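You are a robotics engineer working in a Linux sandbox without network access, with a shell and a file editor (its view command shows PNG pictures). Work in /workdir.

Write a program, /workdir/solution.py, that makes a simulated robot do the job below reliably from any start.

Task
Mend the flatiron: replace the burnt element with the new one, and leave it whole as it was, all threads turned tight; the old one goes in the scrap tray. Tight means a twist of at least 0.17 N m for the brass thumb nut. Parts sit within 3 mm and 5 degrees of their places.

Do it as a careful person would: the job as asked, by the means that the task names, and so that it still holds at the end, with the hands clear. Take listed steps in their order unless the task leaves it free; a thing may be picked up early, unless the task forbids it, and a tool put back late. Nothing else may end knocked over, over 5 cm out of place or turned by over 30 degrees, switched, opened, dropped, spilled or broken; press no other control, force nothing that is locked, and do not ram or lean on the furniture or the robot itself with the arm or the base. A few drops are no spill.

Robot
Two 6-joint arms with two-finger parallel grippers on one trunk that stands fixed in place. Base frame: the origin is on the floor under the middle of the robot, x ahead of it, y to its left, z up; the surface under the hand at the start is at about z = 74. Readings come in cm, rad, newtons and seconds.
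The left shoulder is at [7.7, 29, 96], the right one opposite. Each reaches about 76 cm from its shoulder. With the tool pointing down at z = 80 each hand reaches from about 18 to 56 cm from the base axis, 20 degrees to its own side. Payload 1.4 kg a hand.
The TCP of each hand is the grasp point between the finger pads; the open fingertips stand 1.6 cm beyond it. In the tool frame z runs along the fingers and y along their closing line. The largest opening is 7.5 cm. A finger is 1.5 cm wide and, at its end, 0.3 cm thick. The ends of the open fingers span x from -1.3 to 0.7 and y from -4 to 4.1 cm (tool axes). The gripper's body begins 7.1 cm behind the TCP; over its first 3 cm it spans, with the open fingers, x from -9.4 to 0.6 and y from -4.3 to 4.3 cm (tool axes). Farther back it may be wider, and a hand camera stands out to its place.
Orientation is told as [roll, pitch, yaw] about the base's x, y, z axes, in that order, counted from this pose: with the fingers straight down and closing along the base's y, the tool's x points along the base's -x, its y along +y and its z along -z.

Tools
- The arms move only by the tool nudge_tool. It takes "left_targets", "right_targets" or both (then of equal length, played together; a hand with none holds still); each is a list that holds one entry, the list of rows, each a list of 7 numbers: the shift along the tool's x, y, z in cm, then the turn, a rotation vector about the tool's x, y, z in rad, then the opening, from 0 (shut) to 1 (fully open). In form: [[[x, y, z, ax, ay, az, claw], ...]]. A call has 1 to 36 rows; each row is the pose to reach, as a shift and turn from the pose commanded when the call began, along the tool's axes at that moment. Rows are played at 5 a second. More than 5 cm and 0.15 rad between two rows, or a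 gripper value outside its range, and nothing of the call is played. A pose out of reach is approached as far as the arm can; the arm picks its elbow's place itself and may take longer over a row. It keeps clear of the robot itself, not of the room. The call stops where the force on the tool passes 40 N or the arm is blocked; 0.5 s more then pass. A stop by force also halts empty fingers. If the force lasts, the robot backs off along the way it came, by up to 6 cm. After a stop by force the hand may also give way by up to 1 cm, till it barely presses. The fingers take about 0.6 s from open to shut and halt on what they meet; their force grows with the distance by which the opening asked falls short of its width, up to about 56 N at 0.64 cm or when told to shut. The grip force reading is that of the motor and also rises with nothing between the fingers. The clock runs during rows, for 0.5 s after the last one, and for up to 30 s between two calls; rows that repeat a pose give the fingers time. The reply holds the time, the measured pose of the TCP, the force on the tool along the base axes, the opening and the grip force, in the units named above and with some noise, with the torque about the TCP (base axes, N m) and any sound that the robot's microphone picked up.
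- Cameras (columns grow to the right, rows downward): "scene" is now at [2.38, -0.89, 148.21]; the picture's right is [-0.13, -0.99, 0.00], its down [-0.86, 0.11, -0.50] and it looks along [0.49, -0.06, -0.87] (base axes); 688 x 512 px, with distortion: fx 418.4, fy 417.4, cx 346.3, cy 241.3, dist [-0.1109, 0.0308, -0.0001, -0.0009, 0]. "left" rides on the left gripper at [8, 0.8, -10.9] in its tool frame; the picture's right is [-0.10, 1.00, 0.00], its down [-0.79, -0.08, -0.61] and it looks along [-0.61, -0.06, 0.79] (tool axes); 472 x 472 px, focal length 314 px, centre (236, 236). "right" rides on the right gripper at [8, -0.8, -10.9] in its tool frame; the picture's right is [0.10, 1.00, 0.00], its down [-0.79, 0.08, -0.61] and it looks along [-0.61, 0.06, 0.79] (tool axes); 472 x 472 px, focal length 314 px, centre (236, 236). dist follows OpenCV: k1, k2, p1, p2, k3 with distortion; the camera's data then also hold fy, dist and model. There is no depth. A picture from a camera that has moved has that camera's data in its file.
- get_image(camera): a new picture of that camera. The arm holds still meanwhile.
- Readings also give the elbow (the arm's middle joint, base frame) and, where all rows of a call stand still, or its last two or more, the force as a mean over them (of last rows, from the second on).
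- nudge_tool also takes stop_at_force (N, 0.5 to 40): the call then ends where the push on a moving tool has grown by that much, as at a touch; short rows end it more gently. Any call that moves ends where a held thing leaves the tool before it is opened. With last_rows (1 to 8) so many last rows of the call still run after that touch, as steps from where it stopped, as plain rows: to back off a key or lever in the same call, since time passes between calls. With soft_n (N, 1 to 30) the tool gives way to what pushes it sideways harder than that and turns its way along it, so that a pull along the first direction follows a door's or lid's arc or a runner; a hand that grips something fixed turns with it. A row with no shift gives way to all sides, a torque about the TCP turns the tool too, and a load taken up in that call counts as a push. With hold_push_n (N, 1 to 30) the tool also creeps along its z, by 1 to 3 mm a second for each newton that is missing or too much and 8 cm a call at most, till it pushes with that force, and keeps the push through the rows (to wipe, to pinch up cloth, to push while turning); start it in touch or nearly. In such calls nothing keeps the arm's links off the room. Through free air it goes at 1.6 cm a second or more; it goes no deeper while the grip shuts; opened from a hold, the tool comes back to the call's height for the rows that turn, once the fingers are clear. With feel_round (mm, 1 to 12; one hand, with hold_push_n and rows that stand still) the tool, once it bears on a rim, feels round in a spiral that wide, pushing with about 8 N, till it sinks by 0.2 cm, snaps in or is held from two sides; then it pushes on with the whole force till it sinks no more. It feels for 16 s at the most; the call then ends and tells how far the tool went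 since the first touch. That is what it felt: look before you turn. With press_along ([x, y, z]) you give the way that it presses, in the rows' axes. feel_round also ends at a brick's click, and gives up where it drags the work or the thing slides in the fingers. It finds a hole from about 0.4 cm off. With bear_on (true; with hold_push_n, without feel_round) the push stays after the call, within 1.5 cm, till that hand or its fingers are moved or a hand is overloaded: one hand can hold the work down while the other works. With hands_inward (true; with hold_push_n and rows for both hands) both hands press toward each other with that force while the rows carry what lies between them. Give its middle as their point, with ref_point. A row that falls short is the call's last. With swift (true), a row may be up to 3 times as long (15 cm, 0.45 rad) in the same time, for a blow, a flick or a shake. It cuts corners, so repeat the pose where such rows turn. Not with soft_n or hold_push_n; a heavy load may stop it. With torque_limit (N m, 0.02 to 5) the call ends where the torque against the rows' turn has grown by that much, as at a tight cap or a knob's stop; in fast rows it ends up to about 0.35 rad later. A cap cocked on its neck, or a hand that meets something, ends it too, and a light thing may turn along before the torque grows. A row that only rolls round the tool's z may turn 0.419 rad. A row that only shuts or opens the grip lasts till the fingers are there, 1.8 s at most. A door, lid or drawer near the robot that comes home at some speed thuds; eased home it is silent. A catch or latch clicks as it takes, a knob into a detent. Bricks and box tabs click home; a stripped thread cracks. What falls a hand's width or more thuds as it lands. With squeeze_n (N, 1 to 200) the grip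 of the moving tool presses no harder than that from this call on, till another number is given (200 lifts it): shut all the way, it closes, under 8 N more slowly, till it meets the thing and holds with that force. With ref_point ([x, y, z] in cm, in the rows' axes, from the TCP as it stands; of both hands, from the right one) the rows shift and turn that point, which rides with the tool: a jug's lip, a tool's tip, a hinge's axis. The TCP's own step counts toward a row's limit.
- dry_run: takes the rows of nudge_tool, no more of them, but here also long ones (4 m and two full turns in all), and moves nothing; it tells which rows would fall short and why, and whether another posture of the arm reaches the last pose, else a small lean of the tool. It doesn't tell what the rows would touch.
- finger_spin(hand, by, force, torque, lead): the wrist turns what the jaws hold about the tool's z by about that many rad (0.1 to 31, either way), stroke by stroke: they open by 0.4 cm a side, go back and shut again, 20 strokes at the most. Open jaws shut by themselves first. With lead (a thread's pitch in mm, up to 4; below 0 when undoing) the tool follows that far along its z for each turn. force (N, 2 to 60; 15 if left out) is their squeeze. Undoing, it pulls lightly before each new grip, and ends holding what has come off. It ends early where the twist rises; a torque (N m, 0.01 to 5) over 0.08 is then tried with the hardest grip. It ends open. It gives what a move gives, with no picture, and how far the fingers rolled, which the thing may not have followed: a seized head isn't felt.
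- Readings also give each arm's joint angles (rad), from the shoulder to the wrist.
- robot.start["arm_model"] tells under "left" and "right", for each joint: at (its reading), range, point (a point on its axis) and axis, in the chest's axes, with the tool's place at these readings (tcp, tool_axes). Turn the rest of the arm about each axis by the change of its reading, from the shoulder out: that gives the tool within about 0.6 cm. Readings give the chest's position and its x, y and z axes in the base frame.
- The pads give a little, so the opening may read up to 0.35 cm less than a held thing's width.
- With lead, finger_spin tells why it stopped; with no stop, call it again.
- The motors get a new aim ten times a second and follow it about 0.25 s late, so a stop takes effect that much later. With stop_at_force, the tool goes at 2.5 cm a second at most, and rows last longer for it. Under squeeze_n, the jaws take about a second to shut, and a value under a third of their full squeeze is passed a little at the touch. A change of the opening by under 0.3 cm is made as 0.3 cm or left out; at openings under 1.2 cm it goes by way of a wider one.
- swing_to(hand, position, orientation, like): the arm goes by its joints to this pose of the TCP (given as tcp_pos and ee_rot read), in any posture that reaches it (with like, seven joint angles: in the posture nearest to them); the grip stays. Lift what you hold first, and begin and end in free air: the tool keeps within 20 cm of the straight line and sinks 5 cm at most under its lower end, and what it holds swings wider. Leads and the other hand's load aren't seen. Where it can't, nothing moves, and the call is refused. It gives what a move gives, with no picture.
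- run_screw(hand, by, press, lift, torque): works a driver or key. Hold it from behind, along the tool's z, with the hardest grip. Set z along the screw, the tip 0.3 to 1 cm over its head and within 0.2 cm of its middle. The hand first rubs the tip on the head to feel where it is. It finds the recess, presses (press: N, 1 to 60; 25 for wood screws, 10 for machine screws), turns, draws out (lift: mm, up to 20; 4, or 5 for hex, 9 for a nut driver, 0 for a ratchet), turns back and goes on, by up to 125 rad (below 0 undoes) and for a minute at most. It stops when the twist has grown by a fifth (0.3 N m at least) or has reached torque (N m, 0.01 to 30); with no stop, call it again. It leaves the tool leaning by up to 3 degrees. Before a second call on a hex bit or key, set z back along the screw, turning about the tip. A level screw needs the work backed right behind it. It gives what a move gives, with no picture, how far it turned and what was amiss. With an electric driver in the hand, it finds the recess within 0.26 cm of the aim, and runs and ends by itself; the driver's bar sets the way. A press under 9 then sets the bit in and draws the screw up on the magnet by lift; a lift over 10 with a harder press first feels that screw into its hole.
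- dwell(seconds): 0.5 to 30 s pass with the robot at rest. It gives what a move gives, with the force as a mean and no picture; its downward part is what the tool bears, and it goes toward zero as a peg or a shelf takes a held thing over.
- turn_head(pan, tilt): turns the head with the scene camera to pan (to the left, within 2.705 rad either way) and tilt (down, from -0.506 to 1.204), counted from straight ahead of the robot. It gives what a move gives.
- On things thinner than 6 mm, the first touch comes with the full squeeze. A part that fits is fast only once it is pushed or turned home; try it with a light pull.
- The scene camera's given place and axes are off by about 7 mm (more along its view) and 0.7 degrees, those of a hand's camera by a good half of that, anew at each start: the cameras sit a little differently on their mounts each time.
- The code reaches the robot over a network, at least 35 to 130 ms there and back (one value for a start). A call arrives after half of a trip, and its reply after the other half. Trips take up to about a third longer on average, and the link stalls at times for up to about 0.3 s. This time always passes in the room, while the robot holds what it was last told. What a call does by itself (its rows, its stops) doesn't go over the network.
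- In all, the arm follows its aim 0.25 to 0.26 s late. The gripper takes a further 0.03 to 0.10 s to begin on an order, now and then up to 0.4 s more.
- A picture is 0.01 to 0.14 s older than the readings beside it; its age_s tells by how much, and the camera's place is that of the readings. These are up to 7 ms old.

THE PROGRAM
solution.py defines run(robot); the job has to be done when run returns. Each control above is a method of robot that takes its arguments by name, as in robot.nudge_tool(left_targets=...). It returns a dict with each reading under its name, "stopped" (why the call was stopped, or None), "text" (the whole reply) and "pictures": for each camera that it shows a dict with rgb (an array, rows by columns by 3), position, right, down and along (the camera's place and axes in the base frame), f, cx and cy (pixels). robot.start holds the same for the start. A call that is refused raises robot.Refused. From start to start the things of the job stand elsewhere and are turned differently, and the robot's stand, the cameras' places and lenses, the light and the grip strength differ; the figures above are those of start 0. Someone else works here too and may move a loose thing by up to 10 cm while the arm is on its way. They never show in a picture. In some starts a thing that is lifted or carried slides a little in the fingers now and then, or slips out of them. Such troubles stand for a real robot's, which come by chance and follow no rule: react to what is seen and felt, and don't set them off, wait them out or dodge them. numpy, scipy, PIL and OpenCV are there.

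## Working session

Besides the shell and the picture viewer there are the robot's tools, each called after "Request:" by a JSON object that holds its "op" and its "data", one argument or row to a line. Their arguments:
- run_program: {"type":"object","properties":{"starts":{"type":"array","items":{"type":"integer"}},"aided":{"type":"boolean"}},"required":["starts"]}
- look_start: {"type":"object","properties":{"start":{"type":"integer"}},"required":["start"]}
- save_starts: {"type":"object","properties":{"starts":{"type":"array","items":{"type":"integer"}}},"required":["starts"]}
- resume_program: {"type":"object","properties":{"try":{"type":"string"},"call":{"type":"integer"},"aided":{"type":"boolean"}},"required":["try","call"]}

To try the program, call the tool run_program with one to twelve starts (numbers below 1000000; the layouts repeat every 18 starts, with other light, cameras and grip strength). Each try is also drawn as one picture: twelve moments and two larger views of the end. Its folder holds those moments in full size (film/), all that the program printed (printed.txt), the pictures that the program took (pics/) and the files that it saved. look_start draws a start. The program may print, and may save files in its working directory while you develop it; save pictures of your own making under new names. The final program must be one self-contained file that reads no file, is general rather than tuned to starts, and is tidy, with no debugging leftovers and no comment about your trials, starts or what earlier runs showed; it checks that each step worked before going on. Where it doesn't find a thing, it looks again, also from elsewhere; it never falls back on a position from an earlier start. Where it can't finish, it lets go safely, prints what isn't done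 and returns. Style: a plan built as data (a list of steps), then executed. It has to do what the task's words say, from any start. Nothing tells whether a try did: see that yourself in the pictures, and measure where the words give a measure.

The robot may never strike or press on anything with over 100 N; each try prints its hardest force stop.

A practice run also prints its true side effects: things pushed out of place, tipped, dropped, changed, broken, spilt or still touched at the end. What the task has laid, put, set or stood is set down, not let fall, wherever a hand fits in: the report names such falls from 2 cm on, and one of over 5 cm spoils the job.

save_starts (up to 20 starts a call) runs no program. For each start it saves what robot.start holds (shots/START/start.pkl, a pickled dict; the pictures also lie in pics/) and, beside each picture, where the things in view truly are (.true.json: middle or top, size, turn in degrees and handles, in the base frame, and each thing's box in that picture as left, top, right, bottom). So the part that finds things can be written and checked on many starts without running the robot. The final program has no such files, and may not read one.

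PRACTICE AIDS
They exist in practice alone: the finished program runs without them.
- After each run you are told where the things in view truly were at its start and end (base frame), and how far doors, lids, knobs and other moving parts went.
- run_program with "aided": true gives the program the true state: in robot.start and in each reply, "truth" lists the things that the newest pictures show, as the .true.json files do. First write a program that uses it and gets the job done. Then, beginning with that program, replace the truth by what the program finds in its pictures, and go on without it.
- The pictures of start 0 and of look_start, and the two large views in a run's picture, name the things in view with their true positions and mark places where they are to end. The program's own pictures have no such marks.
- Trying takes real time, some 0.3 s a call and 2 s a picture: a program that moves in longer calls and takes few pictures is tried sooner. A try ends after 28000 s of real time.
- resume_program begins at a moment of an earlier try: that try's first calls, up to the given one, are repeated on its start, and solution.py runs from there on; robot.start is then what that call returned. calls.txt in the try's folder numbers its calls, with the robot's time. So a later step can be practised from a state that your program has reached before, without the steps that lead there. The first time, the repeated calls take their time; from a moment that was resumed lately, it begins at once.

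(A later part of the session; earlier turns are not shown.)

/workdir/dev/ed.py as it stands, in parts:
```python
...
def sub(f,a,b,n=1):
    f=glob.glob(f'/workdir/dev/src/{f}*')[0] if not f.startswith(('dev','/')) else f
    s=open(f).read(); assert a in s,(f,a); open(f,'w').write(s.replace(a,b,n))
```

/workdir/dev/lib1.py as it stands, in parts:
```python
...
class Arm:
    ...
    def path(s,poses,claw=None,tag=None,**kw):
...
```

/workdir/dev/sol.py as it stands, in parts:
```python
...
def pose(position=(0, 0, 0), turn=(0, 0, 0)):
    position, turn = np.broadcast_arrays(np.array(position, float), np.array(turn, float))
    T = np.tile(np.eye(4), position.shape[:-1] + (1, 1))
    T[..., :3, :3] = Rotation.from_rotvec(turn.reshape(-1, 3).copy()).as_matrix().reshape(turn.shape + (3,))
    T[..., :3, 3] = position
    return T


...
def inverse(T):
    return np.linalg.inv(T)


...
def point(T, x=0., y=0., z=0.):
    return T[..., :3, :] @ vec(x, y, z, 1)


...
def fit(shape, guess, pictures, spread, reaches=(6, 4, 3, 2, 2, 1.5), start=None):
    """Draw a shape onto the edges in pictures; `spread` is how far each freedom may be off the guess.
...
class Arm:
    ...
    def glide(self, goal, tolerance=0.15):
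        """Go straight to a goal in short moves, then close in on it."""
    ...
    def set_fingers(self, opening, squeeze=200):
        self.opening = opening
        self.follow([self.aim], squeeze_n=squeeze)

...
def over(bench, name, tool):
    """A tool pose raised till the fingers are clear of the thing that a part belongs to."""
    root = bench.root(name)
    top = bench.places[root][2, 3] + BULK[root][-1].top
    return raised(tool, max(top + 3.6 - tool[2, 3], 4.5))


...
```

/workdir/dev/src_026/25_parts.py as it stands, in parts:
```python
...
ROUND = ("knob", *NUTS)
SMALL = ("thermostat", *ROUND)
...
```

```bash
cd /workdir; cat dev/src/70_handling.py
```

```text
# ---------------------------------------------------------------------------------- handling

ALL_ROUND = flat(yaw=np.arange(24) * np.pi / 12)


def over(bench, name, tool):
    """A tool pose raised till the fingers are clear of the thing that a part belongs to."""
    root = bench.root(name)
    top = bench.places[root][2, 3] + BULK[root][-1].top
    return raised(tool, max(top + 3.6 - tool[2, 3], 4.5))


def look_down_on(bench, arm, name, tool):
    """See where a loose thing is from just above a tool pose, which is given in the thing's frame."""
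    expected = bench.places[name]
    travel(bench, arm, over(bench, name, expected @ tool))
    if not glance(bench, arm, name):
        locate(bench, arm, name)
        if apart(bench.places[name], expected) > 2:
            raise Trouble(f"the {name} has been moved")
        travel(bench, arm, over(bench, name, bench.places[name] @ tool))


def reach_for(bench, arm, name, hold):
    """Set the open fingers round a part, after a last look."""
    root, arm.opening = bench.root(name), hold.opening
    look_down_on(bench, arm, root, inverse(bench.places[root]) @ bench.pose_of(name) @ hold.tool)
    tool = bench.pose_of(name) @ hold.tool
    arm.glide(over(bench, name, tool), 0.35)
    arm.glide(tool)


def grip(bench, arm, name, hold, squeeze):
    """Shut the fingers on a part; if their tips catch something wider beneath it, try a little higher."""
    for _ in range(3):
        arm.set_fingers(0, squeeze)
        excess = arm.gap - hold.width
        if abs(excess) < 0.4:
            return
        arm.set_fingers(hold.opening)
        if excess < 0:
            break
        arm.glide(raised(arm.pose, 0.3), 0.1)
    bench.lost = arm, name
    raise Trouble(f"the fingers missed the {name}")


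def lift(bench, arm, name, hold):
    """Raise a gripped part off the board or off the studs."""
    bench.detach(name)
    on_iron = bench.on_iron(name, bench.places[name])
    rise, arm.origin = (ENTRY[name] + 2.2, None) if on_iron else (3., bench.places[name])
    arm.held, arm.hold, arm.grasp = name, hold, inverse(arm.pose) @ bench.places[name]
    arm.grasp = flat(y=-point(arm.grasp, *hold.spot)[1]) @ arm.grasp
    goal, weight = raised(arm.pose, rise), sum(WEIGHT[member] for member in bench.members(name))
    arm.follow([raised(arm.pose, 0.3)] * int(1 + weight / 2), load=weight)
    arm.glide(goal, 0.6)


def take(bench, arm, name, hold):
    reach_for(bench, arm, name, hold)
    grip(bench, arm, name, hold, 200 if name == "soleplate" else 45)
    lift(bench, arm, name, hold)
    return check_grasp(bench, arm)


def lower(arm, place, axis, slack):
    """Bring the held thing down along an axis till it stands, within `slack` of the height of a place."""
    def height():
        return axis @ point(arm.pose @ arm.grasp - place, *arm.hold.spot)

    stalls = 0
    while height() > -slack - 0.5 and stalls < 8:
        before = height()
        drop = 0.7 if stalls else np.clip(before - 0.2, 0.7, 1.6)
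        arm.steer(pose((before - drop) * axis) @ place @ inverse(arm.grasp), pace=0.6)
        if before - height() > 0.3 * drop and arm.pressure < 0.95:
            stalls = 0
        elif height() < slack:
            return
        else:
            stalls += 1
            arm.jiggle(0.3 + 0.06 * stalls, stalls)
    raise Trouble(f"the {arm.held} doesn't come to rest in its place")


def let_go(bench, arm):
    """Open the fingers without dragging the thing, and rise clear of it."""
    name = arm.held
    arm.follow([arm.pose] * int(1 + arm.load / 2), load=0.)
    if name not in bench.carrier:
        bench.places[name] = arm.pose @ arm.grasp
    arm.held = None
    arm.set_fingers(arm.hold.opening)
    arm.glide(over(bench, name, arm.pose), 0.6)


def set_down(bench, arm, place):
    travel(bench, arm, raised(place @ inverse(arm.grasp), 3.))
    check_grasp(bench, arm)
    lower(arm, place, vec(0, 0, 1), 1.2)
    let_go(bench, arm)


def move(bench, name, place):
    """Bring a loose thing to a place with one grip, and see that it is there."""
    ends = np.array([bench.places[name], place])
    ease = grip_eases(bench, name, ends).min(1)
    arm, hold = grips(bench, name)[np.argmax(ease + bench.random.normal(0, 0.05, len(ease)))]
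    if hold_ease(bench, arm, name, hold, ends).min() < -1.5:
        raise Trouble(f"no hand can move the {name}")
    take(bench, arm, name, hold)
    set_down(bench, arm, place)
    if name in NUTS or not glance(bench, arm, name):
        locate(bench, arm, name)
    if apart(bench.places[name], place) > 1.5 or not upright(inverse(place) @ bench.places[name]):
        raise Trouble(f"the {name} isn't as it was put")


def carry(bench, name, goal, lie=np.eye(4)):
    """Bring a loose thing to a goal; if no grip serves both ends, it stops at a free spot in this `lie`."""
    if name in ROUND and upright(bench.places[name]):
        alike = bench.places[name] @ ALL_ROUND
        bench.places[name] = alike[move_eases(bench, name, [goal], alike).argmax()]
    direct = move_eases(bench, name, [bench.places[name]], goal[None]).max()
    if direct < 0.3:
        stops = free_spots(bench, name) @ lie
        ease = move_eases(bench, name, [bench.places[name], goal], stops)
        if ease.min(0).max() > direct + 0.1:
            move(bench, name, stops[np.argmax(ease.min(0) + 0.05 * ease.max(0) - 0.005 * apart(stops, goal))])
    move(bench, name, goal)


def pull_clear(bench, name):
    """If a tumbled nut lies in a tight place, grip it whichever way there is room for the hand and draw it out."""
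    alike = level(bench.places[name] @ flat(z=1.05), FLOOR) @ ALL_ROUND
    ease = grip_eases(bench, name, alike)
    if grip_eases(bench, name, bench.places[name][None]).max() > min(ease.max() - 0.2, 0.3):
        return
    best, turn = np.unravel_index(ease.argmax(), ease.shape)
    (arm, hold), start = grips(bench, name)[best], alike[turn]
    ends = ALL_ROUND @ flat(5) @ inverse(ALL_ROUND) @ start
    room = np.minimum(bench.support(name, ends), clearance(apply(ends, footprint(name)), bench.obstacles(name)))
    end = ends[np.argmax(room + hold_ease(bench, arm, name, hold, ends))]
    arm.opening, bench.lost = hold.opening + 0.8, (arm, name)
    travel(bench, arm, over(bench, name, start @ hold.tool))
    arm.glide(start @ hold.tool)
    arm.set_fingers(0, 8)
    arm.glide(raised(end @ hold.tool, 0.1), 0.3)
    arm.set_fingers(hold.opening)
    bench.places[name] = end
    locate(bench, arm, name)
    bench.lost = None


def lay_aside(bench, name):
    """Bring a loose part to its spot. A nut that has tumbled is first turned upright, from one lie to the next."""
    if name in NUTS and not upright(bench.places[name]):
        pull_clear(bench, name)
    while name in NUTS and not upright(bench.places[name]):
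        now = np.abs(tilt_of(NUT_LIES) - tilt_of(bench.places[name])).argmin()
        spots = free_spots(bench, name)
        ease = np.min([grip_eases(bench, name, spots @ lie) for lie in NUT_LIES[[now, now - 1]]], axis=0).max(0)
        spot = spots[np.argmax(ease - 0.02 * apart(spots, bench.spots[name]))]
        carry(bench, name, spot @ NUT_LIES[now - 1], NUT_LIES[now])
    carry(bench, name, spot_for(bench, name))


def depth_on_studs(bench, arm):
    """How far the held part has gone down past the tips of the studs, the shaft's tip or the pocket's rim."""
    part = inverse(bench.places["soleplate"] @ SEATS[arm.held]) @ arm.pose @ arm.grasp
    return ENTRY[arm.held] - max(point(part, x)[2] for x in ([0] if arm.held in SMALL else STUDS))


def sight_shaft(seat, picture):
    """The knob's seat as the tip of the shaft shows it, for the thermostat has play."""
    tip = [Prism(disc(0, 0, 0.3), ENTRY["knob"], ENTRY["knob"])]
    trials = [fit(tip, seat, [picture], [0.3, 0.3, 1e-3, 1e-4, 1e-4, 1e-4], (2, 2, 1.5, 1.5), seat @ flat(x, y))
              for x, y in itertools.product((0, -0.12, 0.12), repeat=2)]
    shifts = [point(inverse(seat) @ T) for T, share, in_view in trials if share * in_view > 0.7]
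    return seat @ pose(np.median(shifts, axis=0)) if shifts else seat


def hover_over_seat(bench, arm):
    """Bring the held part over its seat, and give that. A narrow part leaves the camera a view of the iron."""
    name = arm.held
    height = ENTRY[name] + 1.5 * arm.hold.width if name in SMALL else STUD_TOP + 2.5 - SEATS[name][2, 3]
    travel(bench, arm, bench.places["soleplate"] @ raised(SEATS[name], height) @ inverse(arm.grasp))
    picture = check_grasp(bench, arm)
    for prism in SHAPES[name]:
        picture.blank(apply(picture.tool @ arm.grasp, prism.corners()))
    if name in NARROW and not recognise(bench, "soleplate", [picture], 1.5, 0.12):
        bench.lost = arm, "soleplate"
        raise Trouble("the iron isn't where it was")
    seat = bench.places["soleplate"] @ SEATS[name]
    return sight_shaft(seat, picture) if name == "knob" else seat


def touch_tips(arm, seat, height):
    """Bring the held part down on the tips from a height above them; gives the aim for the way back."""
    target = seat @ flat(z=ENTRY[arm.held]) @ inverse(arm.grasp)
    arm.glide(raised(target, height), 0.09)
    hover = raised(arm.aim, 0.4)
    arm.steer(raised(target, -0.9), pace=0.35)
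    return hover


def feel_tip(bench, arm, seat):
    """Rest a held part just beside its way in. That tells how deep it lies in the fingers."""
    hover = touch_tips(arm, pose(0.48 * arm.pose[:3, 1]) @ seat, 0.7)
    arm.grasp = flat(z=-depth_on_studs(bench, arm)) @ arm.grasp
    arm.follow(line(arm.aim, hover, 1.))
    check_grasp(bench, arm)


def dab(bench, arm, seat):
    """Try to start the held part over a seat; tells where it came down and whether it went on."""
    hover = touch_tips(arm, seat, 0.4)
    check_grasp(bench, arm)
    landing = arm.pose @ arm.grasp
    if depth_on_studs(bench, arm) < 0.45:
        arm.jiggle(0.3, bench.random.uniform(0, np.pi), 2)
        check_grasp(bench, arm)
    if depth_on_studs(bench, arm) > 0.45:
        return arm.pose @ arm.grasp, True
    arm.follow(line(arm.aim, hover, 1.))
    check_grasp(bench, arm)
    return landing, False


def catch_chance(misses):
    return 0.85 * np.exp(-(np.linalg.norm(misses, axis=-1) / 0.15) ** 4)


def thread_on(bench, name):
    """Fetch a part and dab it on the tips, each time where it is likeliest to go on; gives its seat as felt."""
    arm, hold, place = bench.right, HOLDS[name][0], bench.places[name]
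    if not upright(place) or hold_ease(bench, arm, name, hold, place) < -0.1:
        lay_aside(bench, name)
    if name not in NARROW:
        look_down_on(bench, arm, "soleplate", SEATS[name] @ hold.tool)
    take(bench, arm, name, hold)
    offsets = np.array(list(itertools.product(np.linspace(-0.4, 0.4, 21), repeat=2)))
    odds, drift = np.exp(-(offsets ** 2).sum(1) / 0.02), np.zeros(2)
    for _ in range(4 if name in NARROW else 2):
        seat, odds = hover_over_seat(bench, arm), np.sqrt(odds)
        if name in ("thermostat", *NUTS):
            feel_tip(bench, arm, seat)
        for _ in range(5):
            best = offsets[np.argmax(catch_chance(offsets[:, None] - offsets) @ odds)]
            landing, went_on = dab(bench, arm, seat @ flat(*best - drift))
            landed = point(inverse(seat) @ landing)[:2]
            if went_on:
                return seat @ flat(*landed)
            odds *= 1 - catch_chance(offsets - landed)
            drift += 0.5 * (landed - best)
    raise Trouble(f"the {name} doesn't go on")


# -------------------------------------------------------------------------------------- nuts

SWEEP, TIGHT, WRIST_SPRING = 1.7, 0.33, 7.2


def nut_hold(bench, name, turn):
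    """The hold on a nut with the wrist turned so far from its middle."""
    nut = bench.pose_of(name)
    heading = np.arctan2(*(nut[:3, 3] - bench.right.base[:3, 3])[1::-1])
    return NUT_HOLDS[0]._replace(yaw=heading + turn - yaw_of(nut))


def wrist_turn(bench, name):
    return wrap(yaw_of(bench.right.aim) - yaw_of(bench.pose_of(name) @ nut_hold(bench, name, 0).tool))


def turn_wrist(bench, name, end):
    start = wrist_turn(bench, name)
    first, *aims = (bench.pose_of(name) @ nut_hold(bench, name, turn).tool
                    for turn in np.linspace(start, end, int(abs(end - start) / 0.35) + 2))
    bench.right.follow(line(bench.right.aim, first, 2.)[:-1] + aims, swift=True)


def turns_out(bench, name):
    return (bench.seats[name] - SEATS[name])[2, 3] / PITCH


def stroke(bench, name, end, squeeze):
    """Grip a nut and turn it as far as the wrist goes."""
    grip(bench, bench.right, name, NUT_HOLDS[0], squeeze)
    turns = turns_out(bench, name) + 0.99 * (end - wrist_turn(bench, name)) / (2 * np.pi)
    bench.seats[name] = raised(SEATS[name], np.clip(PITCH * turns, 0, THREAD))
    turn_wrist(bench, name, end)


def wind_back(bench, name, end):
    """Let a nut go, turn the wrist back, and see whether the iron has shifted."""
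    arm = bench.right
    arm.set_fingers(NUT_HOLDS[0].opening)
    turn_wrist(bench, name, end)
    place, share, _ = fit(bench.shape("soleplate"), bench.places["soleplate"], [arm.photograph()],
                          [0.1, 0.1, 1e-3, 1e-4, 1e-4, 0.02], (12, 8, 6, 4, 3, 2))
    if share > 0.5:
        bench.places["soleplate"] = place


def comes_away(arm):
    """Try a gripped nut with a light pull."""
    start = arm.pose
    for _ in range(2):
        arm.follow(line(arm.aim, raised(arm.aim, 0.7), 0.4))
        if arm.pressure < -0.9:
            break
    return arm.pose[2, 3] - start[2, 3] > 0.7


def unscrew(bench, name):
    arm = bench.right
    reach_for(bench, arm, name, nut_hold(bench, name, -SWEEP))
    for _ in range(20):
        stroke(bench, name, SWEEP, 25)
        if turns_out(bench, name) > THREAD / PITCH - 0.01 and comes_away(arm):
            bench.seats[name] = inverse(bench.places["soleplate"]) @ arm.pose @ inverse(NUT_HOLDS[0].tool)
            return lift(bench, arm, name, NUT_HOLDS[0])
        wind_back(bench, name, -SWEEP)
    raise Trouble(f"the {name} doesn't come off")


def turn_tight(bench, name):
    """Bear on a nut, so that the iron stays, and turn it in small steps; tells whether it got tight."""
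    arm = bench.right
    grip(bench, arm, name, NUT_HOLDS[0], 200)
    arm.follow(line(arm.aim, raised(arm.pose, -1.3), 0.7))
    twists = [0., 0.]
    while np.mean(twists[-2:]) < TIGHT and wrist_turn(bench, name) > -SWEEP:
        step = np.clip(0.5 * (TIGHT + 0.03 - max(twists[-2:])), 0.03, 0.13)
        arm.follow([stepped(arm.aim, vec(0, 0, 0, 0, 0, -step))])
        twists.append((arm.twist + WRIST_SPRING * step_between(arm.aim, arm.pose)[5]) / 2)
    arm.follow(line(arm.aim, arm.pose, 0.7))
    return np.mean(twists[-2:]) >= TIGHT
```

```bash
cd /workdir; cat dev/t43.py; cat dev/src/80_plan.py
```

```text
# replay check_grasp chains: python t43.py name variant...
import os; os.environ['OMP_NUM_THREADS']='1'
from ld import *
import re
def chains(name,runs):
    for run in runs:
        G={int(l.split()[0]) for l in open(f'/workdir/runs/{run}/log.txt') if ' GRASP '+name in l}; c=[]
        for s in [*shots(run),dict(held=None)]:
            if s['held']==name and s['n'] in G and s['file']: c.append(s)
            elif c and s['held']!=name: yield run,c; c=[]
def true_tilt(s,name,T):
    ts=[t for t in s['truth'] or [] if name.split()[-1] in t['name'] and ('element' not in name or name in t['name'])]
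    return min(ts,key=lambda t:np.linalg.norm(np.array(t['centre'])-point(T)))['tilt'] if ts else np.nan
RUNS=sorted(os.path.basename(os.path.dirname(f)) for f in glob.glob('/workdir/runs/02[2-9]_start*/shots.pkl'))
def old(shape,name,tool,grasp,P):
    spread = [0.3, 0.3, 0.03, 0.01, 0.01, 1e-4] if name in SMALL else [0.3, 0.3, 0.1, 0.03, 0.03, 0.03]
    trials = []
    for x, z, turn in itertools.product((0, -0.5, 0.5), (0, 0.4), (0, -0.1, 0.1)):
        guess = tool @ pose((x, 0, z + 1), (0, turn, 0)) @ pose((0, 0, -1)) @ grasp
        T, share, _ = fit(shape, guess, [P], spread, (12, 8, 6, 4, 3, 2, 2))
        edge_on = name not in ROUND and point(inverse(T) @ P.eye)[2] < 1.5
        trials.append((0 if edge_on else share - 0.12 * bool(trials), T))
        if trials[-1][0] > 0.72: break
    return max(trials, key=lambda trial: trial[0])
def evaluate(name,variants,limit=4,show=2.2):
    E={k:[] for k in variants}
    for run,c in chains(name,RUNS):
        c=c[:limit]; Ps=[pic(run,s) for s in c]
        for k,f in variants.items():
            g=c[0]['grasp']
            for i,(s,P) in enumerate(zip(c,Ps)):
                sh,T=f(bench_of(s).shape(name),name,s['tool'],g,P)
                if sh>.4: g=inverse(s['tool'])@T
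                T=s['tool']@g; e=np.degrees(tilt_of(T))-true_tilt(s,name,T); E[k].append((e,sh,*point(g)-point(c[0]['grasp']),run,s['n']))
    for k,v in E.items():
        a=np.array([x[:5] for x in v]); print(name,k,len(v),'tilt rms',np.sqrt(np.nanmean(a[:,0]**2)).round(2),'share',np.percentile(a[:,1],[2,10,50]),'sd',a[:,2:].std(0),[(x[5][1:3]+x[5][8:],x[6],float(round(x[0],1))) for x in v if abs(x[0])>show][:9])
    return E
W=(12,8,6,4,3,2,2); N=(5,4,3,2,2); M=(8,6,4,3,2,2)
def mk(sp,r,turns=(0,),bonus=.05,enough=.9,xs=(0,),zs=(0,)):
    def f(shape,name,tool,grasp,P):
        trials=[]
        for x,z,turn in itertools.product(xs,zs,turns):
            T,s,_=fit(shape,tool@pose((x,0,z+1),(0,turn,0))@pose((0,0,-1))@grasp,[P],sp,r)
            edge_on = name not in ROUND and point(inverse(T) @ P.eye)[2] < 1.5
            trials.append((0 if edge_on else s-bonus*bool(trials),T))
            if trials[-1][0]>enough: break
        return max(trials,key=lambda t:t[0])
    return f


# ------------------------------------------------------------------------------------- steps

def iron_off(bench, place):
    """How far the iron's heel or tip is from a place."""
    ends = flat([-8, 8])
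    return apart(bench.places["soleplate"] @ ends, place @ ends).max()


def bring_iron(bench):
    if iron_off(bench, bench.spots["soleplate"]) > 1:
        carry(bench, "soleplate", bench.spots["soleplate"])
        locate(bench, bench.right, "soleplate")


def take_off(bench, name):
    arm = bench.right
    if bench.root(name) == "plate" != name:
        return
    if not bench.on_iron(name, bench.pose_of(name)):
        return lay_aside(bench, name)
    if name in NUTS:
        unscrew(bench, name)
    else:
        picture = take(bench, arm, name, HOLDS[name][0])
        if name == "plate" and "burnt element" in bench.carrier:
            bench.attach("burnt element", "plate" if element_clings(arm, picture) else "soleplate")
    set_down(bench, arm, raised(spot_for(bench, name), 0.3 * (bench.carrier.get("burnt element") == name)))


def pry_apart(bench):
    """The burnt element may be baked onto the plate: spread the fingers between them."""
    arm = bench.right
    if bench.carrier.get("burnt element") != "plate":
        return
    if hold_ease(bench, arm, "plate", WEDGE, bench.places["plate"]) < -0.1:
        lay_aside(bench, "plate")
    reach_for(bench, arm, "plate", WEDGE)
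    for gap in np.linspace(4, WEDGE.width, 5):
        arm.set_fingers(gap)
    parted = arm.gap > WEDGE.width - 0.5
    arm.set_fingers(WEDGE.width - 1)
    arm.glide(over(bench, "plate", arm.pose), 0.6)
    if not parted:
        raise Trouble("the burnt element doesn't come off the plate")
    bench.detach("burnt element")
    for name, shift in PRIED.items():
        bench.places[name] = bench.places[name] @ shift


def put_on(bench, name):
    arm = bench.right
    if name in bench.carrier:
        return
    if bench.on_iron(name, bench.places[name]):
        take_off(bench, name)
    seat, parts = thread_on(bench, name), bench.members(name)
    lower(arm, seat, seat[:3, 2], 0.35)
    bench.attach(name)
    let_go(bench, arm)
    pictures = [arm.snapshot()]
    iron_seen = recognise(bench, "soleplate", pictures, 1.5, 0.12)
    for part in parts:
        if not (iron_seen and sits(bench, part, pictures)):
            bench.detach(part)
            bench.lost = arm, part
            raise Trouble(f"the {part} doesn't sit right")


def screw_on(bench, name):
    arm = bench.right
    if name in bench.carrier:
        reach_for(bench, arm, name, nut_hold(bench, name, SWEEP))
    else:
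        thread_on(bench, name)
        bench.attach(name, height=THREAD)
        arm.held, arm.load = None, 0.
    while turns_out(bench, name) > 0.2:
        to_go = 2 * np.pi * (turns_out(bench, name) - 0.12)
        stroke(bench, name, max(wrist_turn(bench, name) - to_go, -SWEEP), 12)
        wind_back(bench, name, SWEEP)
    for _ in range(6):
        if turn_tight(bench, name):
            arm.set_fingers(NUT_HOLDS[0].opening)
            return arm.glide(over(bench, name, arm.pose), 0.6)
        wind_back(bench, name, SWEEP)
    raise Trouble(f"the {name} doesn't get tight")


def scrap(bench):
    def beds():
        return level(bench.places["tray"], bench.places["tray"][2, 3]) @ flat(yaw=[0, np.pi]) @ flat(0.2, z=TRAY_FLOOR)

    here, *ends = grip_eases(bench, "burnt element", np.array([bench.places["burnt element"], *beds()])).T
    merit = ends + 0.5 * np.minimum(ends, here).clip(0)
    bed, best = np.unravel_index(merit.argmax(), merit.shape)
    arm = grips(bench, "burnt element")[best][0]
    locate(bench, arm, "tray")
    if apart(bench.places["burnt element"], bench.places["tray"]) > 2:
        carry(bench, "burnt element", beds()[bed])
        locate(bench, arm, "tray")
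    if apart(bench.places["burnt element"], bench.places["tray"]) > 2:
        raise Trouble("the burnt element isn't in the tray")


def return_iron(bench):
    if iron_off(bench, bench.home) > 2.5:
        carry(bench, "soleplate", bench.home)


def inspect(bench):
    pictures = views(bench, bench.right, "soleplate", 2, 1.5)
    if not recognise(bench, "soleplate", pictures, 4, 0.2, UNSURE):
        bench.lost = bench.right, "soleplate"
        raise Trouble("the iron isn't where it was")
    for name in ("cover", "knob", "handle", "front nut", "rear nut"):
        if not sits(bench, name, pictures):
            raise Trouble(f"the {name} doesn't sit right")


# -------------------------------------------------------------------------------------- plan

PLAN = [
    ("clear the head's view", clear_view),
    ("find the things", find_things),
    ("calibrate the arms", calibrate_arms),
    ("measure the things", measure_things),
    ("share out the board", arrange),
    ("bring the iron within reach", bring_iron),
    ("undo the front nut", take_off, "front nut"),
    ("undo the rear nut", take_off, "rear nut"),
    ("take off the handle", take_off, "handle"),
    ("take off the knob", take_off, "knob"),
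    ("take off the cover", take_off, "cover"),
    ("take off the plate", take_off, "plate"),
    ("take off the burnt element", take_off, "burnt element"),
    ("put on the new element", put_on, "new element"),
    ("free the plate", pry_apart),
    ("put on the plate", put_on, "plate"),
    ("put on the thermostat", put_on, "thermostat"),
    ("put on the cover", put_on, "cover"),
    ("put on the knob", put_on, "knob"),
    ("put on the handle", put_on, "handle"),
    ("tighten the front nut", screw_on, "front nut"),
    ("tighten the rear nut", screw_on, "rear nut"),
    ("scrap the burnt element", scrap),
    ("put the iron back", return_iron),
    ("inspect the iron", inspect),
    ("draw the hands back", withdraw),
]
ATTEMPTS = 8


def note_slip(bench, arm):
    """The held thing has slipped out. If it is the plate, the thermostat may have stayed in the fingers."""
    name, hold = arm.held, HOLDS["thermostat"][0]
    bench.places[name], bench.lost = level(arm.pose @ arm.grasp, FLOOR), (arm, name)
    arm.held, arm.load = None, 0.
    if bench.carrier.get("thermostat") == name == "plate" and abs(arm.gap - hold.width) < 0.5:
        bench.detach("thermostat")
        arm.held, arm.hold, arm.grasp, arm.origin = "thermostat", hold, arm.grasp @ raised(IN_PLATE, -0.7), None
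        find_lost(bench, arm, name)
        bench.lost = None


def free_hand(bench, arm):
    """Put back whatever a hand still holds."""
    if arm.held:
        arm.follow([arm.aim] * 2)
        if abs(arm.gap - arm.hold.width) > 0.5:
            note_slip(bench, arm)
    if arm.held:
        if bench.on_iron(arm.held, arm.pose @ arm.grasp):
            arm.glide(raised(arm.pose, max(depth_on_studs(bench, arm) + 2.2, 0)), 0.6)
        place, arm.origin = arm.origin, None
        set_down(bench, arm, spot_for(bench, arm.held) if place is None else place)
    if arm.opening == 0:
        arm.set_fingers(arm.gap + 1.3)


def recover(bench):
    """After a mishap, free the hands, draw them back and find what is lost."""
    for arm in bench.arms:
        free_hand(bench, arm)
    withdraw(bench)
    for arm in bench.arms:
        arm.reset_aim()
    if bench.lost:
        find_lost(bench, *bench.lost)
        bench.lost = None


def give_up(bench):
    for arm in bench.arms:
        free_hand(bench, arm)
    withdraw(bench)


def carry_out(bench, title, action, *arguments):
    for attempt in range(ATTEMPTS):
        try:
            if attempt and action is not give_up:
                recover(bench)
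            action(bench, *arguments)
            return True
        except (Trouble, bench.robot.Refused) as trouble:
            print(f"Couldn't {title}: {trouble}.")
    return False


def run(robot):
    bench = Bench(robot)
    for number, step in enumerate(PLAN):
        if not carry_out(bench, *step):
            carry_out(bench, "let go safely", give_up)
            print("Not done: " + "; ".join(title for title, *_ in PLAN[number:]) + ".")
            return
    print("The iron is mended.")
```

```bash
cd /workdir; cat dev/src/40_arm.py; sed -n 1,134p dev/src/60_looking.py
```

```text
# -------------------------------------------------------------------------------------- arms

SHOULDER, UPPER_ARM, FOREARM, WRIST = 2.0, 26.4, 25.22, 7.4
LINKS = [((0, 0, 0), 2), ((SHOULDER, 0, 0), 1), ((0, 0, UPPER_ARM), 1),
         ((0, 0, FOREARM), 1), ((0, 0, WRIST), 0), ((0, 0, 0), 2)]
HAND = pose((4.4, 0, 16.63))
JOINT_LOW, JOINT_HIGH = vec(-1.5, -0.7, 0.2, -1.27, -1.5, -2.03), vec(1.5, 2.0, 2.7, 1.75, 1.5, 2.03)
SWING_PLAY, PITCH_FLEX, LEAN_FLEX = 0.0022, 0.012, 0.011
STIFFNESS = vec(8000, 8000, 8000, 2000, 1000, 1000)
MOST_LAG = vec(1.2, 1.2, 1.5, 0.06, 0.06, 0.06)
FULL_GAP = 7.5
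FINGER = np.array([(0.843, 2.246, -5.365), (0.719, 0.691, -1.319), (0.65, 0.241, 1.498), (0.558, 0, 1.526),
                   (-0.518, 0, 1.577), (-1.67, 0, 0.16), (-2.834, 0.06, -1.162), (-8, 0, -7), (0.85, 2.3, -7)])


def fingers(gap):
    """The corners of both fingers as the hand's camera sees them, in the tool's frame."""
    return [(FINGER + [0, gap / 2, 0]) * [1, side, 1] for side in (-1, 1)]


def hand_hull(gap):
    """Points on the outside of the hand, in the tool's frame."""
    finger = [(0, 0.3, 1.6), (0.7, 0.8, -1.5), (-3, 0.3, -1.2), (0.8, 2.3, -5), (-5.5, 0.3, -4)]
    return np.array([(x, side * (gap / 2 + y), z) for x, y, z in finger for side in (-1, 1)]
                    + [(x, y, -6.8) for x in (-9.4, -6, -2.6, 0.8) for y in (-5.5, -2, 2, 5.5)]
                    + [(x, y, -8.8) for x in (4, 7, 10) for y in (-3, 0, 3)]
                    + [(0, 0, 1.6), (-9.4, -4, -24), (-9.4, 4, -24)])


class Arm:
    """One arm. `pose` is where its tool is and `aim` where it is told to be, both corrected by
    the offsets of the joints; `command` is the aim as the robot itself reckons it. `grasp` is
    the pose of the `held` thing in the tool's frame, `load` its weight and `origin` where it lay."""

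    def __init__(self, robot, name):
        self.robot, self.name = robot, name
        self.side = 1 if name == "left" else -1
        self.base = pose(vec(*robot.start["arm_model"][name]["point"][0][:2], 0) + robot.start["chest position"])
        self.frame, self.offsets, self.heading = np.eye(4), np.zeros(6), 0.
        self.take_readings(robot.start)
        self.command, self.aim, self.opening = self.reading, self.pose, self.gap
        self.held, self.hold, self.grasp, self.origin, self.load = None, None, None, None, 0.
        self.rest = downward(27, 42 * self.side, 100, 0.5 * self.side, -0.17)
        self.given_mount = inverse(self.reading) @ Picture.given_pose(robot.start["pictures"][name])
        self.mount = self.given_mount

    def shift(self, T):
        """Correct the place at which the whole arm is taken to stand."""
        self.frame, self.base, self.command = T @ np.array([self.frame, self.base, self.command])
        self.take_readings(self.reply)
        self.aim = self.pose

    def forward(self, joints):
        T = self.base
        for (shift, axis), angle in zip(LINKS, np.moveaxis(joints, -1, 0)):
            T = T @ pose(shift, np.multiply.outer(angle, np.eye(3)[axis]))
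        return T @ HAND

    def joints(self, tool):
        T = inverse(self.base) @ tool @ inverse(HAND)
        swing = np.arctan2(T[..., 1, 3], T[..., 0, 3])
        T = flat(yaw=-swing) @ T
        pitch = np.arctan2(T[..., 0, 2], T[..., 2, 2]) % (2 * np.pi)
        out, up = T[..., 0, 3] - SHOULDER - WRIST * np.sin(pitch), T[..., 2, 3] - WRIST * np.cos(pitch)
        elbow = np.arccos(np.clip((out ** 2 + up ** 2 - UPPER_ARM ** 2 - FOREARM ** 2)
                                  / (2 * UPPER_ARM * FOREARM), -1, 1))
        shoulder = np.arctan2(out, up) - np.arctan2(FOREARM * np.sin(elbow), UPPER_ARM + FOREARM * np.cos(elbow))
        return np.stack([swing, shoulder, elbow, pitch - shoulder - elbow,
                         -np.arcsin(np.clip(T[..., 1, 2], -1, 1)), np.arctan2(T[..., 1, 0], T[..., 1, 1])], -1)

    def bend(self, joints):
        """How far the links are off their motors: the offsets, and the hand's weight on the wrist."""
        return (self.offsets + np.multiply.outer(np.sin(joints[..., 1:4].sum(-1)), PITCH_FLEX * np.eye(6)[3])
                - np.multiply.outer(np.sin(joints[..., 4]), LEAN_FLEX * np.eye(6)[4]))

    def motors(self, tool):
        joints = self.joints(tool)
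        return joints - self.bend(joints - self.offsets)

    def leeway(self, tool):
        """Roughly how far the tool could go on from a pose; below zero it is out of reach."""
        motors = self.motors(tool)
        stretch = (UPPER_ARM + FOREARM) * (np.cos(JOINT_LOW[2] / 2) - np.cos(motors[..., 2] / 2))
        return np.minimum(stretch, 12 * np.minimum(motors - JOINT_LOW, JOINT_HIGH - motors).min(-1))

    def corrected(self, reading):
        """The true pose for a reading. The first joint has play and trails its motor."""
        joints = self.joints(reading)
        joints[0] = self.heading = np.clip(self.heading, joints[0] - SWING_PLAY, joints[0] + SWING_PLAY)
        return self.forward(joints + self.bend(joints))

    def sag(self, motors):
        """How far each newton in the hand turns the joints."""
        heights = self.forward(motors[:, None] + 1e-3 * np.eye(7, 6))[..., 2, 3]
        return (heights[:, :6] - heights[:, 6:]) / 1e-3 / STIFFNESS

    def take_readings(self, reply):
        self.reading = self.frame @ downward(*reply[self.name + "_tcp_pos"], *reply[self.name + "_ee_rot"][::-1])
        self.pose = self.corrected(self.reading)
        self.gap = reply[self.name + "_finger_gap"]
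        self.twist = reply[self.name + "_wrist_torque"][2]
        self.reply = reply

    def reset_aim(self):
        """In free air, tell the robot outright to stay where it is, so that its command is known."""
        position, orientation, joints = (list(self.reply[f"{self.name}_{key}"])
                                         for key in ("tcp_pos", "ee_rot", "joint angles"))
        self.command, self.aim = self.reading, self.pose
        self.take_readings(self.robot.swing_to(hand=self.name, position=position, orientation=orientation, like=joints))

    def follow(self, aims, load=None, **options):
        """Play these aims, one a row, and meanwhile take up or give off a load."""
        motors = self.motors(np.array(aims))
        loads = np.linspace(self.load, self.load if load is None else load, len(aims) + 1)[1:]
        commands = self.forward(np.clip(motors + loads[:, None] * self.sag(motors), JOINT_LOW, JOINT_HIGH))
        self.load = loads[-1]
        for first in range(0, len(commands), 36):
            batch = commands[first:first + 36]
            rows = [[*step_between(np.eye(4), inverse(self.command) @ T).tolist(), min(self.opening / FULL_GAP, 1.)]
                    for T in batch]
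            reply = self.robot.nudge_tool(**{self.name + "_targets": [rows]}, **options)
            self.take_readings(reply)
            self.command, self.aim = batch[-1], aims[first + len(batch) - 1]
            if reply["stopped"]:
                self.command, self.aim = self.reading, self.pose
                raise Trouble(f"the {self.name} arm was stopped: {reply['stopped']}")

    def swing(self, poses, pace=4.):
        """Go through poses by the joints, starting and ending gently."""
        corners = self.joints(np.array([self.aim, *poses]))
        joints = np.vstack([np.linspace(a, b, 6) for a, b in zip(corners, corners[1:])])
        steps = np.array([step_between(A, B) for A, B in itertools.pairwise(self.forward(joints))])
        sizes = np.maximum(np.linalg.norm(steps[:, :3], axis=1) / pace, np.linalg.norm(steps[:, 3:], axis=1) / 0.13)
        clock = np.r_[0, np.cumsum(sizes + 1e-6)]
        rows = np.linspace(-0.6, clock[-1] + 0.6, int(clock[-1] + 1.2) + 2)[1:]
        self.follow(self.forward(np.array([np.interp(rows, clock, angles) for angles in joints.T]).T))

    def steer(self, target, gain=1., pace=1.):
        """One straight move to a target, aimed beyond it by as much as the tool now trails."""
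        goal = stepped(self.pose, gain * step_between(self.pose, target))
        lag = np.clip(step_between(self.pose, self.aim), -MOST_LAG, MOST_LAG)
        self.follow(line(self.aim, stepped(goal, lag), pace))

    @property
    def pressure(self):
        """How far the aim lies below the tool; each cm is about 7 N."""
        return self.pose[2, 3] - self.aim[2, 3]

    def miss(self, target):
        return np.linalg.norm(step_between(self.pose, target) * [1, 1, 1, 8, 8, 8])

    def glide(self, goal, tolerance=0.15):
        """Go straight to a goal in short moves, then close in on it."""
        for waypoint in line(self.pose, goal, 2.5):
            self.steer(waypoint)
            if self.miss(waypoint) > 1.8:
                raise Trouble(f"the {self.name} hand is held up")
        for attempt in range(6):
            if self.miss(goal) < tolerance * (1 + attempt / 5):
                return
            self.steer(goal, 0.7)
        if self.miss(goal) > tolerance + 0.45:
            raise Trouble(f"the {self.name} hand doesn't get to its place")

    def jiggle(self, reach, bearing, rounds=4):
        """Ease off what the tool rests on, then come down again while rocking to and fro."""
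        rows = np.arange(4 * rounds + 1)
        across = reach * np.sin(rows * np.pi / 2) * np.exp(1j * (bearing + 0.3 * rows))
        steps = np.c_[across.real, across.imag, np.linspace(0.25, -0.5, len(rows)), 0 * rows, 0 * rows,
                      0.05 * reach * np.sin(rows * 3 * np.pi / 8)]
        self.follow([*(stepped(self.pose, step) for step in steps), raised(self.pose, -0.8)])

    def set_fingers(self, opening, squeeze=200):
        self.opening = opening
        self.follow([self.aim], squeeze_n=squeeze)

    def wrist(self, tools):
        """Points on the motor that stands out ahead of the wrist."""
        middle, along = point(tools, *-point(HAND)), tools[..., :3, 2]
        across = unit(np.cross([0, 0, 1], middle - point(self.base)))
        return np.stack([middle + 10 * np.cross(along, across) + 3.5 * rim for rim in (along, across, -across)], -2)

    def hull(self, tools):
        """Points on the wrist, the hand and what it holds, for each of these poses."""
        points = [hand_hull(max(self.gap, self.opening))]
        if self.held:
            points.append(apply(self.grasp, footprint(self.held)))
        return np.concatenate([self.wrist(tools), apply(tools, np.vstack(points))], -2)

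    def photograph(self):
        data = self.robot.get_image(camera=self.name)["pictures"][self.name]
        self.pose = self.corrected(self.frame @ Picture.given_pose(data) @ inverse(self.given_mount))
        return self.develop(data)

    def snapshot(self):
        """A picture taken when the hand has come to rest."""
        self.follow([self.aim])
        return self.photograph()

    def develop(self, data):
        picture = Picture(data, self.mount)
        for finger in fingers(self.gap):
            picture.blank(finger[1:7])
            picture.blank(finger[[0, 1, 6, 7, 8]])
        picture.blank(np.array([(0.8, y, z) for y in (-7, 7) for z in (-5.6, -10)]))
        picture.tool, picture.eye = self.pose, self.pose @ self.mount
        return picture


# ----------------------------------------------------------------------------------- looking

LYING, STANDING, UNSURE = ([1, 1, z, tilt, tilt, 0.1] for z, tilt in ((0.02, 0.001), (0.05, 0.002), (0.7, 0.02)))


def sightings(bench, arm, target, margin=2.5):
    """Random tool poses in free air from which a hand's camera sees a point."""
    count, draw = 4000, bench.random.uniform
    heading = np.arctan2(*(target - arm.base[:3, 3])[1::-1])
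    tools = (flat(yaw=heading + draw(-1.7, 1.7, count))
             @ pose(turn=draw([-0.5, -0.7, 0], [0.5, 0.2, 0], (count, 3))) @ downward(0, 0, 0))
    sights = apply(arm.mount, draw([-0.3, -0.6, 1], [0.3, -0.1, 1], (count, 3)) * draw(17, 48, (count, 1)))
    tools[:, :3, 3] = target - np.einsum("nab,nb->na", tools[:, :3, :3], sights)
    tools = tools[(arm.leeway(tools) > 1) & (tools[:, 2, 3] < 108)]
    hull = arm.hull(tools)
    tools = tools[np.minimum(clearance(hull, bench.obstacles()), hull[..., 2].min(-1) - FLOOR) > margin]
    if not len(tools):
        raise Trouble(f"the {arm.name} camera has no view")
    return tools


def landmarks(shape):
    edges = contour(shape, vec(0, 0, 40))[0]
    return edges[::1 + len(edges) // 60]


def views(bench, arm, name, count, radius):
    """Pictures from different sides that show the most of a thing and of a rim round it."""
    edges = apply(bench.places[name], landmarks(bench.shape(name)))
    middle = edges.mean(0)
    points = edges + radius * unit((edges - middle) * [1, 1, 0])
    tools = sightings(bench, arm, middle)
    eyes = point(tools @ arm.mount)
    frame = arm.develop(bench.robot.start["pictures"][arm.name])
    merit = (frame.shows(apply(frame.tool @ inverse(tools), points)).mean(1)
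             - 0.5 * hidden(bench.obstacles(name), eyes, middle)
             - 0.012 * np.linalg.norm(eyes - middle, axis=1) + 0.5 * unit(eyes - middle)[:, 2])
    pictures = []
    for _ in range(count):
        best = np.argmax(merit - 0.08 * np.abs(arm.joints(tools) - arm.joints(arm.aim)).max(1))
        merit += 0.025 * np.minimum(np.linalg.norm((eyes - eyes[best])[:, :2], axis=1), 12)
        travel(bench, arm, tools[best])
        pictures.append(arm.snapshot())
    return pictures


def overview(bench):
    withdraw(bench)
    picture = Picture(bench.robot.get_image(camera="scene")["pictures"]["scene"])
    picture.eye = bench.levelling @ picture.given @ bench.scene_error
    return picture


def look_alike(bench, name, place):
    """Whether what is seen at a place is another part, or a drawing in the leaflet."""
    others = [bench.places[other] for other in (*SEATS, "soleplate") if other in bench.places and other != name]
    drawn = name in SEATS and point(inverse(bench.places["board"]) @ place)[1] > 17
    return drawn or any(apart(place, other) < 2 for other in others)


def recognise(bench, name, pictures, radius, turn, spread=STANDING, guess=None):
    """Seek a loose thing round its last place, and note where it is; tells whether it was found."""
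    shape, guess = bench.shape(name), bench.places[name] if guess is None else guess
    if name in ROUND:
        turn, spread = 0, [*LYING[:5], 1e-4]
    lean, trials = inverse(level(guess, guess[2, 3])) @ guess, []
    clearest = max(pictures, key=lambda picture: picture.shows(apply(guess, landmarks(shape))).mean())
    for score, T in [*search(shape, guess, clearest, radius, turn), (0.15, guess @ inverse(lean))]:
        T, share, in_view = fit(shape, T @ lean, [clearest], spread)
        merit = (score / max(in_view, 0.4) + share * min(in_view / 0.25, 1)) / 2
        trials.append((0 if radius > 5 and look_alike(bench, name, T) else merit, T))
    merit, T = max(trials, key=lambda trial: trial[0])
    T, share, _ = fit(shape, T, pictures, spread)
    found = min(merit, share) > (0.35 if name == "board" else 0.5)
    if found:
        bench.places[name] = T
    return found


def brass_middle(picture, guess):
    """Where a nut is on the board: the middle of the patch whose colour is more vivid than that round it."""
    spot = point(search(NUT, guess, picture, 4, 0)[0][1])
    rgb, _, free = plan_view(picture, spot + [0, 0, 1.1], 30, 0.1)
    vivid = np.ptp(rgb, axis=-1) / (rgb.max(-1) + 8)
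    rows, columns = np.nonzero(free * vivid > np.median(vivid) + 0.17)
    if len(rows) < 100:
        return spot
    return spot + 0.1 * vec(*np.percentile([columns, rows], [2, 98], axis=1).mean(0) - 30, 0)


def recognise_nut(bench, name, pictures):
    """Seek a loose nut however it lies: each picture votes for a lie, and together they tell the place."""
    guess = level(bench.places[name] @ flat(z=1.05), FLOOR)
    spots, trials = [brass_middle(picture, guess) for picture in pictures], []
    for lie, count in zip(NUT_LIES, (1, 24, 24, 1)):
        for yaw in yaw_of(guess) + np.arange(count) * 2 * np.pi / count:
            fits = [fit(NUT, flat(*spot, yaw) @ lie, [picture], np.repeat([0.3, 0.01], 3), (16, 12, 8, 6, 4, 3, 2))
                    for spot, picture in zip(spots, pictures)]
            trials.append((np.mean([share for _, share, _ in fits]), np.array([T for T, *_ in fits]), lie, yaw))
    share, poses, lie, yaw = max(trials, key=lambda trial: trial[0])
    spot = flat(*np.median(point(poses @ inverse(lie)), axis=0), yaw)
    found = share > 0.65 and apart(spot @ lie, poses).max() < 1
    if found:
        bench.places[name] = fit(NUT, spot @ lie, pictures, np.repeat([0.3, 1e-4], 3), (8, 6, 4))[0]
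    return found


def glance(bench, arm, name):
    """Look for an upright, loose thing from where the hand is."""
    return upright(bench.places[name]) and recognise(bench, name, [arm.snapshot()], 1.5, 0.12)


def locate(bench, arm, name):
    """Find a loose thing from close by; if it is gone, seek it with the head's camera and from afar."""
    def from_near():
        if name in NUTS:
            return recognise_nut(bench, name, views(bench, arm, name, 3, 2.5))
        return recognise(bench, name, views(bench, arm, name, 2, 1.5), 4, 0.2, UNSURE)

    def from_head():
        return recognise(bench, name, [overview(bench)], 42, np.pi, LYING, lying @ flat(*point(inverse(lying) @ board)))

    def from_afar():
        bench.places[name] = lying
        return any(recognise(bench, name, [picture], 14, np.pi) for picture in views(bench, arm, name, 3, 12))

    board, last, lying = bench.places["board"], bench.places[name], level(bench.places[name], FLOOR)
    if not (from_near() or from_head() and from_near() or from_afar() and from_near()):
        bench.places[name] = last
        raise Trouble(f"the {name} is not to be seen")
```

```bash
cd /workdir; cat > /tmp/e1.py <<'EOF'
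import sys; sys.path.insert(0,'/workdir/dev')
from ed import sub
sub('60','''    spread = [0.3, 0.3, 0.03, 0.01, 0.01, 1e-4] if arm.held in SMALL else [0.3, 0.3, 0.1, 0.03, 0.03, 0.03]
    trials = []
    for x, z, turn in itertools.product((0, -0.5, 0.5), (0, 0.4), (0, -0.1, 0.1)):
        guess = arm.pose @ pose((x, 0, z + 1), (0, turn, 0)) @ pose((0, 0, -1)) @ arm.grasp
        T, share, _ = fit(shape, guess, [picture], spread, (12, 8, 6, 4, 3, 2, 2))
        edge_on = arm.held not in ROUND and point(inverse(T) @ picture.eye)[2] < 1.5
        trials.append((0 if edge_on else share - 0.12 * bool(trials), T))
        if trials[-1][0] > 0.72:
''','''    if arm.held in SMALL:
        spread, reaches, turns = [0.3, 0.3, 0.03, 0.007, 0.007, 1e-4], (12, 8, 6, 4, 3, 2, 2), [0]
    else:
        spread, reaches, turns = [0.3, 0.3, 0.1, 0.007, 0.007, 0.03], (8, 6, 4, 3, 2, 2), [0, -0.06, 0.06]
    trials = []
    for x, z, turn in itertools.product((0, -0.4, 0.4), (0, 0.4, 0.8), turns):
        guess = arm.pose @ pose((x, 0, z + 1), (0, turn, 0)) @ pose((0, 0, -1)) @ arm.grasp
        T, share, _ = fit(shape, guess, [picture], spread, reaches)
        edge_on = arm.held not in ROUND and point(inverse(T) @ picture.eye)[2] < 1.5
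        trials.append((0 if edge_on else share - 0.1 * bool(trials), T))
        if trials[-1][0] > 0.78:
''')
sub('70','''    arm.set_fingers(arm.hold.opening)
    arm.glide(over(bench, name, arm.pose), 0.6)
''','''    arm.set_fingers(arm.hold.opening)
    if arm.gap < arm.opening - 0.25:
        arm.set_fingers((arm.gap + arm.hold.width) / 2)
    arm.glide(over(bench, name, arm.pose), 0.6)
''')
sub('70','"""Open the fingers without dragging the thing, and rise clear of it."""','"""Open the fingers without dragging the thing or wedging them between the studs, and rise clear."""')
EOF
diff -rq dev/src dev/src_026 && python /tmp/e1.py; diff -r dev/src dev/src_026; grep -n "HOLDS\b" -A14 dev/src/25_parts.py | head -60
```

```text
diff -r dev/src/60_looking.py dev/src_026/60_looking.py
140,143c140
<     if arm.held in SMALL:
<         spread, reaches, turns = [0.3, 0.3, 0.03, 0.007, 0.007, 1e-4], (12, 8, 6, 4, 3, 2, 2), [0]
<     else:
<         spread, reaches, turns = [0.3, 0.3, 0.1, 0.007, 0.007, 0.03], (8, 6, 4, 3, 2, 2), [0, -0.06, 0.06]
---
>     spread = [0.3, 0.3, 0.03, 0.01, 0.01, 1e-4] if arm.held in SMALL else [0.3, 0.3, 0.1, 0.03, 0.03, 0.03]
145c142
<     for x, z, turn in itertools.product((0, -0.4, 0.4), (0, 0.4, 0.8), turns):
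---
>     for x, z, turn in itertools.product((0, -0.5, 0.5), (0, 0.4), (0, -0.1, 0.1)):
147c144
<         T, share, _ = fit(shape, guess, [picture], spread, reaches)
---
>         T, share, _ = fit(shape, guess, [picture], spread, (12, 8, 6, 4, 3, 2, 2))
149,150c146,147
<         trials.append((0 if edge_on else share - 0.1 * bool(trials), T))
<         if trials[-1][0] > 0.78:
---
>         trials.append((0 if edge_on else share - 0.12 * bool(trials), T))
>         if trials[-1][0] > 0.72:
diff -r dev/src/70_handling.py dev/src_026/70_handling.py
90c90
<     """Open the fingers without dragging the thing or wedging them between the studs, and rise clear."""
---
>     """Open the fingers without dragging the thing, and rise clear of it."""
97,98d96
<     if arm.gap < arm.opening - 0.25:
<         arm.set_fingers((arm.gap + arm.hold.width) / 2)
97:ELEMENT_HOLDS = [Hold((BLOCK, 0, 1.25), ACROSS, 0.1, 3.3, 5.0), Hold((BLOCK, 0, 1.25), ALONG, 0, 1.67, 3.4)]
98:NUT_HOLDS = [Hold((0, 0, z), yaw, pitch, 2.4, 3.8)
99-             for z, yaw, pitch in ((1.15, ALONG, 0), (1.15, ACROSS, 0), (0.65, ACROSS, np.pi))]
100:HOLDS = {
101-    "soleplate": [Hold((SHAFT, 0, 9.5), ACROSS, 0, 2.56, 4.4)],
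102:    "burnt element": ELEMENT_HOLDS,
103:    "new element": ELEMENT_HOLDS,
104-    "plate": [Hold((SHAFT, 0.1, 1.45), ALONG, 0.2, 3.58, 5.0), Hold((SHAFT, 0, 1.45), ACROSS, 0, 3.58, 5.2)],
105-    "thermostat": [Hold((0, 0, 1.6), yaw, pitch, 2.8, 4.4) for yaw, pitch in ((ALONG, 0.2), (ACROSS, 0))],
106-    "cover": [Hold((SHAFT, 0, 4.3), ACROSS, 0, 4.5, 6.2)],
107-    "knob": [Hold((0, 0, 0.9), yaw, 0, 3.9, 5.6) for yaw in (ACROSS, ALONG)],
108-    "handle": [Hold((SHAFT, 0, 4.1), ACROSS, 0, 2.56, 4.2)],
109:    "front nut": NUT_HOLDS,
110:    "rear nut": NUT_HOLDS,
111-}
112-
113-# The fingers are spread between the burnt element's terminals and the plate's block; that shifts both.
114-WEDGE = Hold((-5, 0.1, 1.7), ALONG, 0.17, 6.0, 2.6)
115-PRIED = {"plate": flat(1.4), "burnt element": flat(-0.8)}
```

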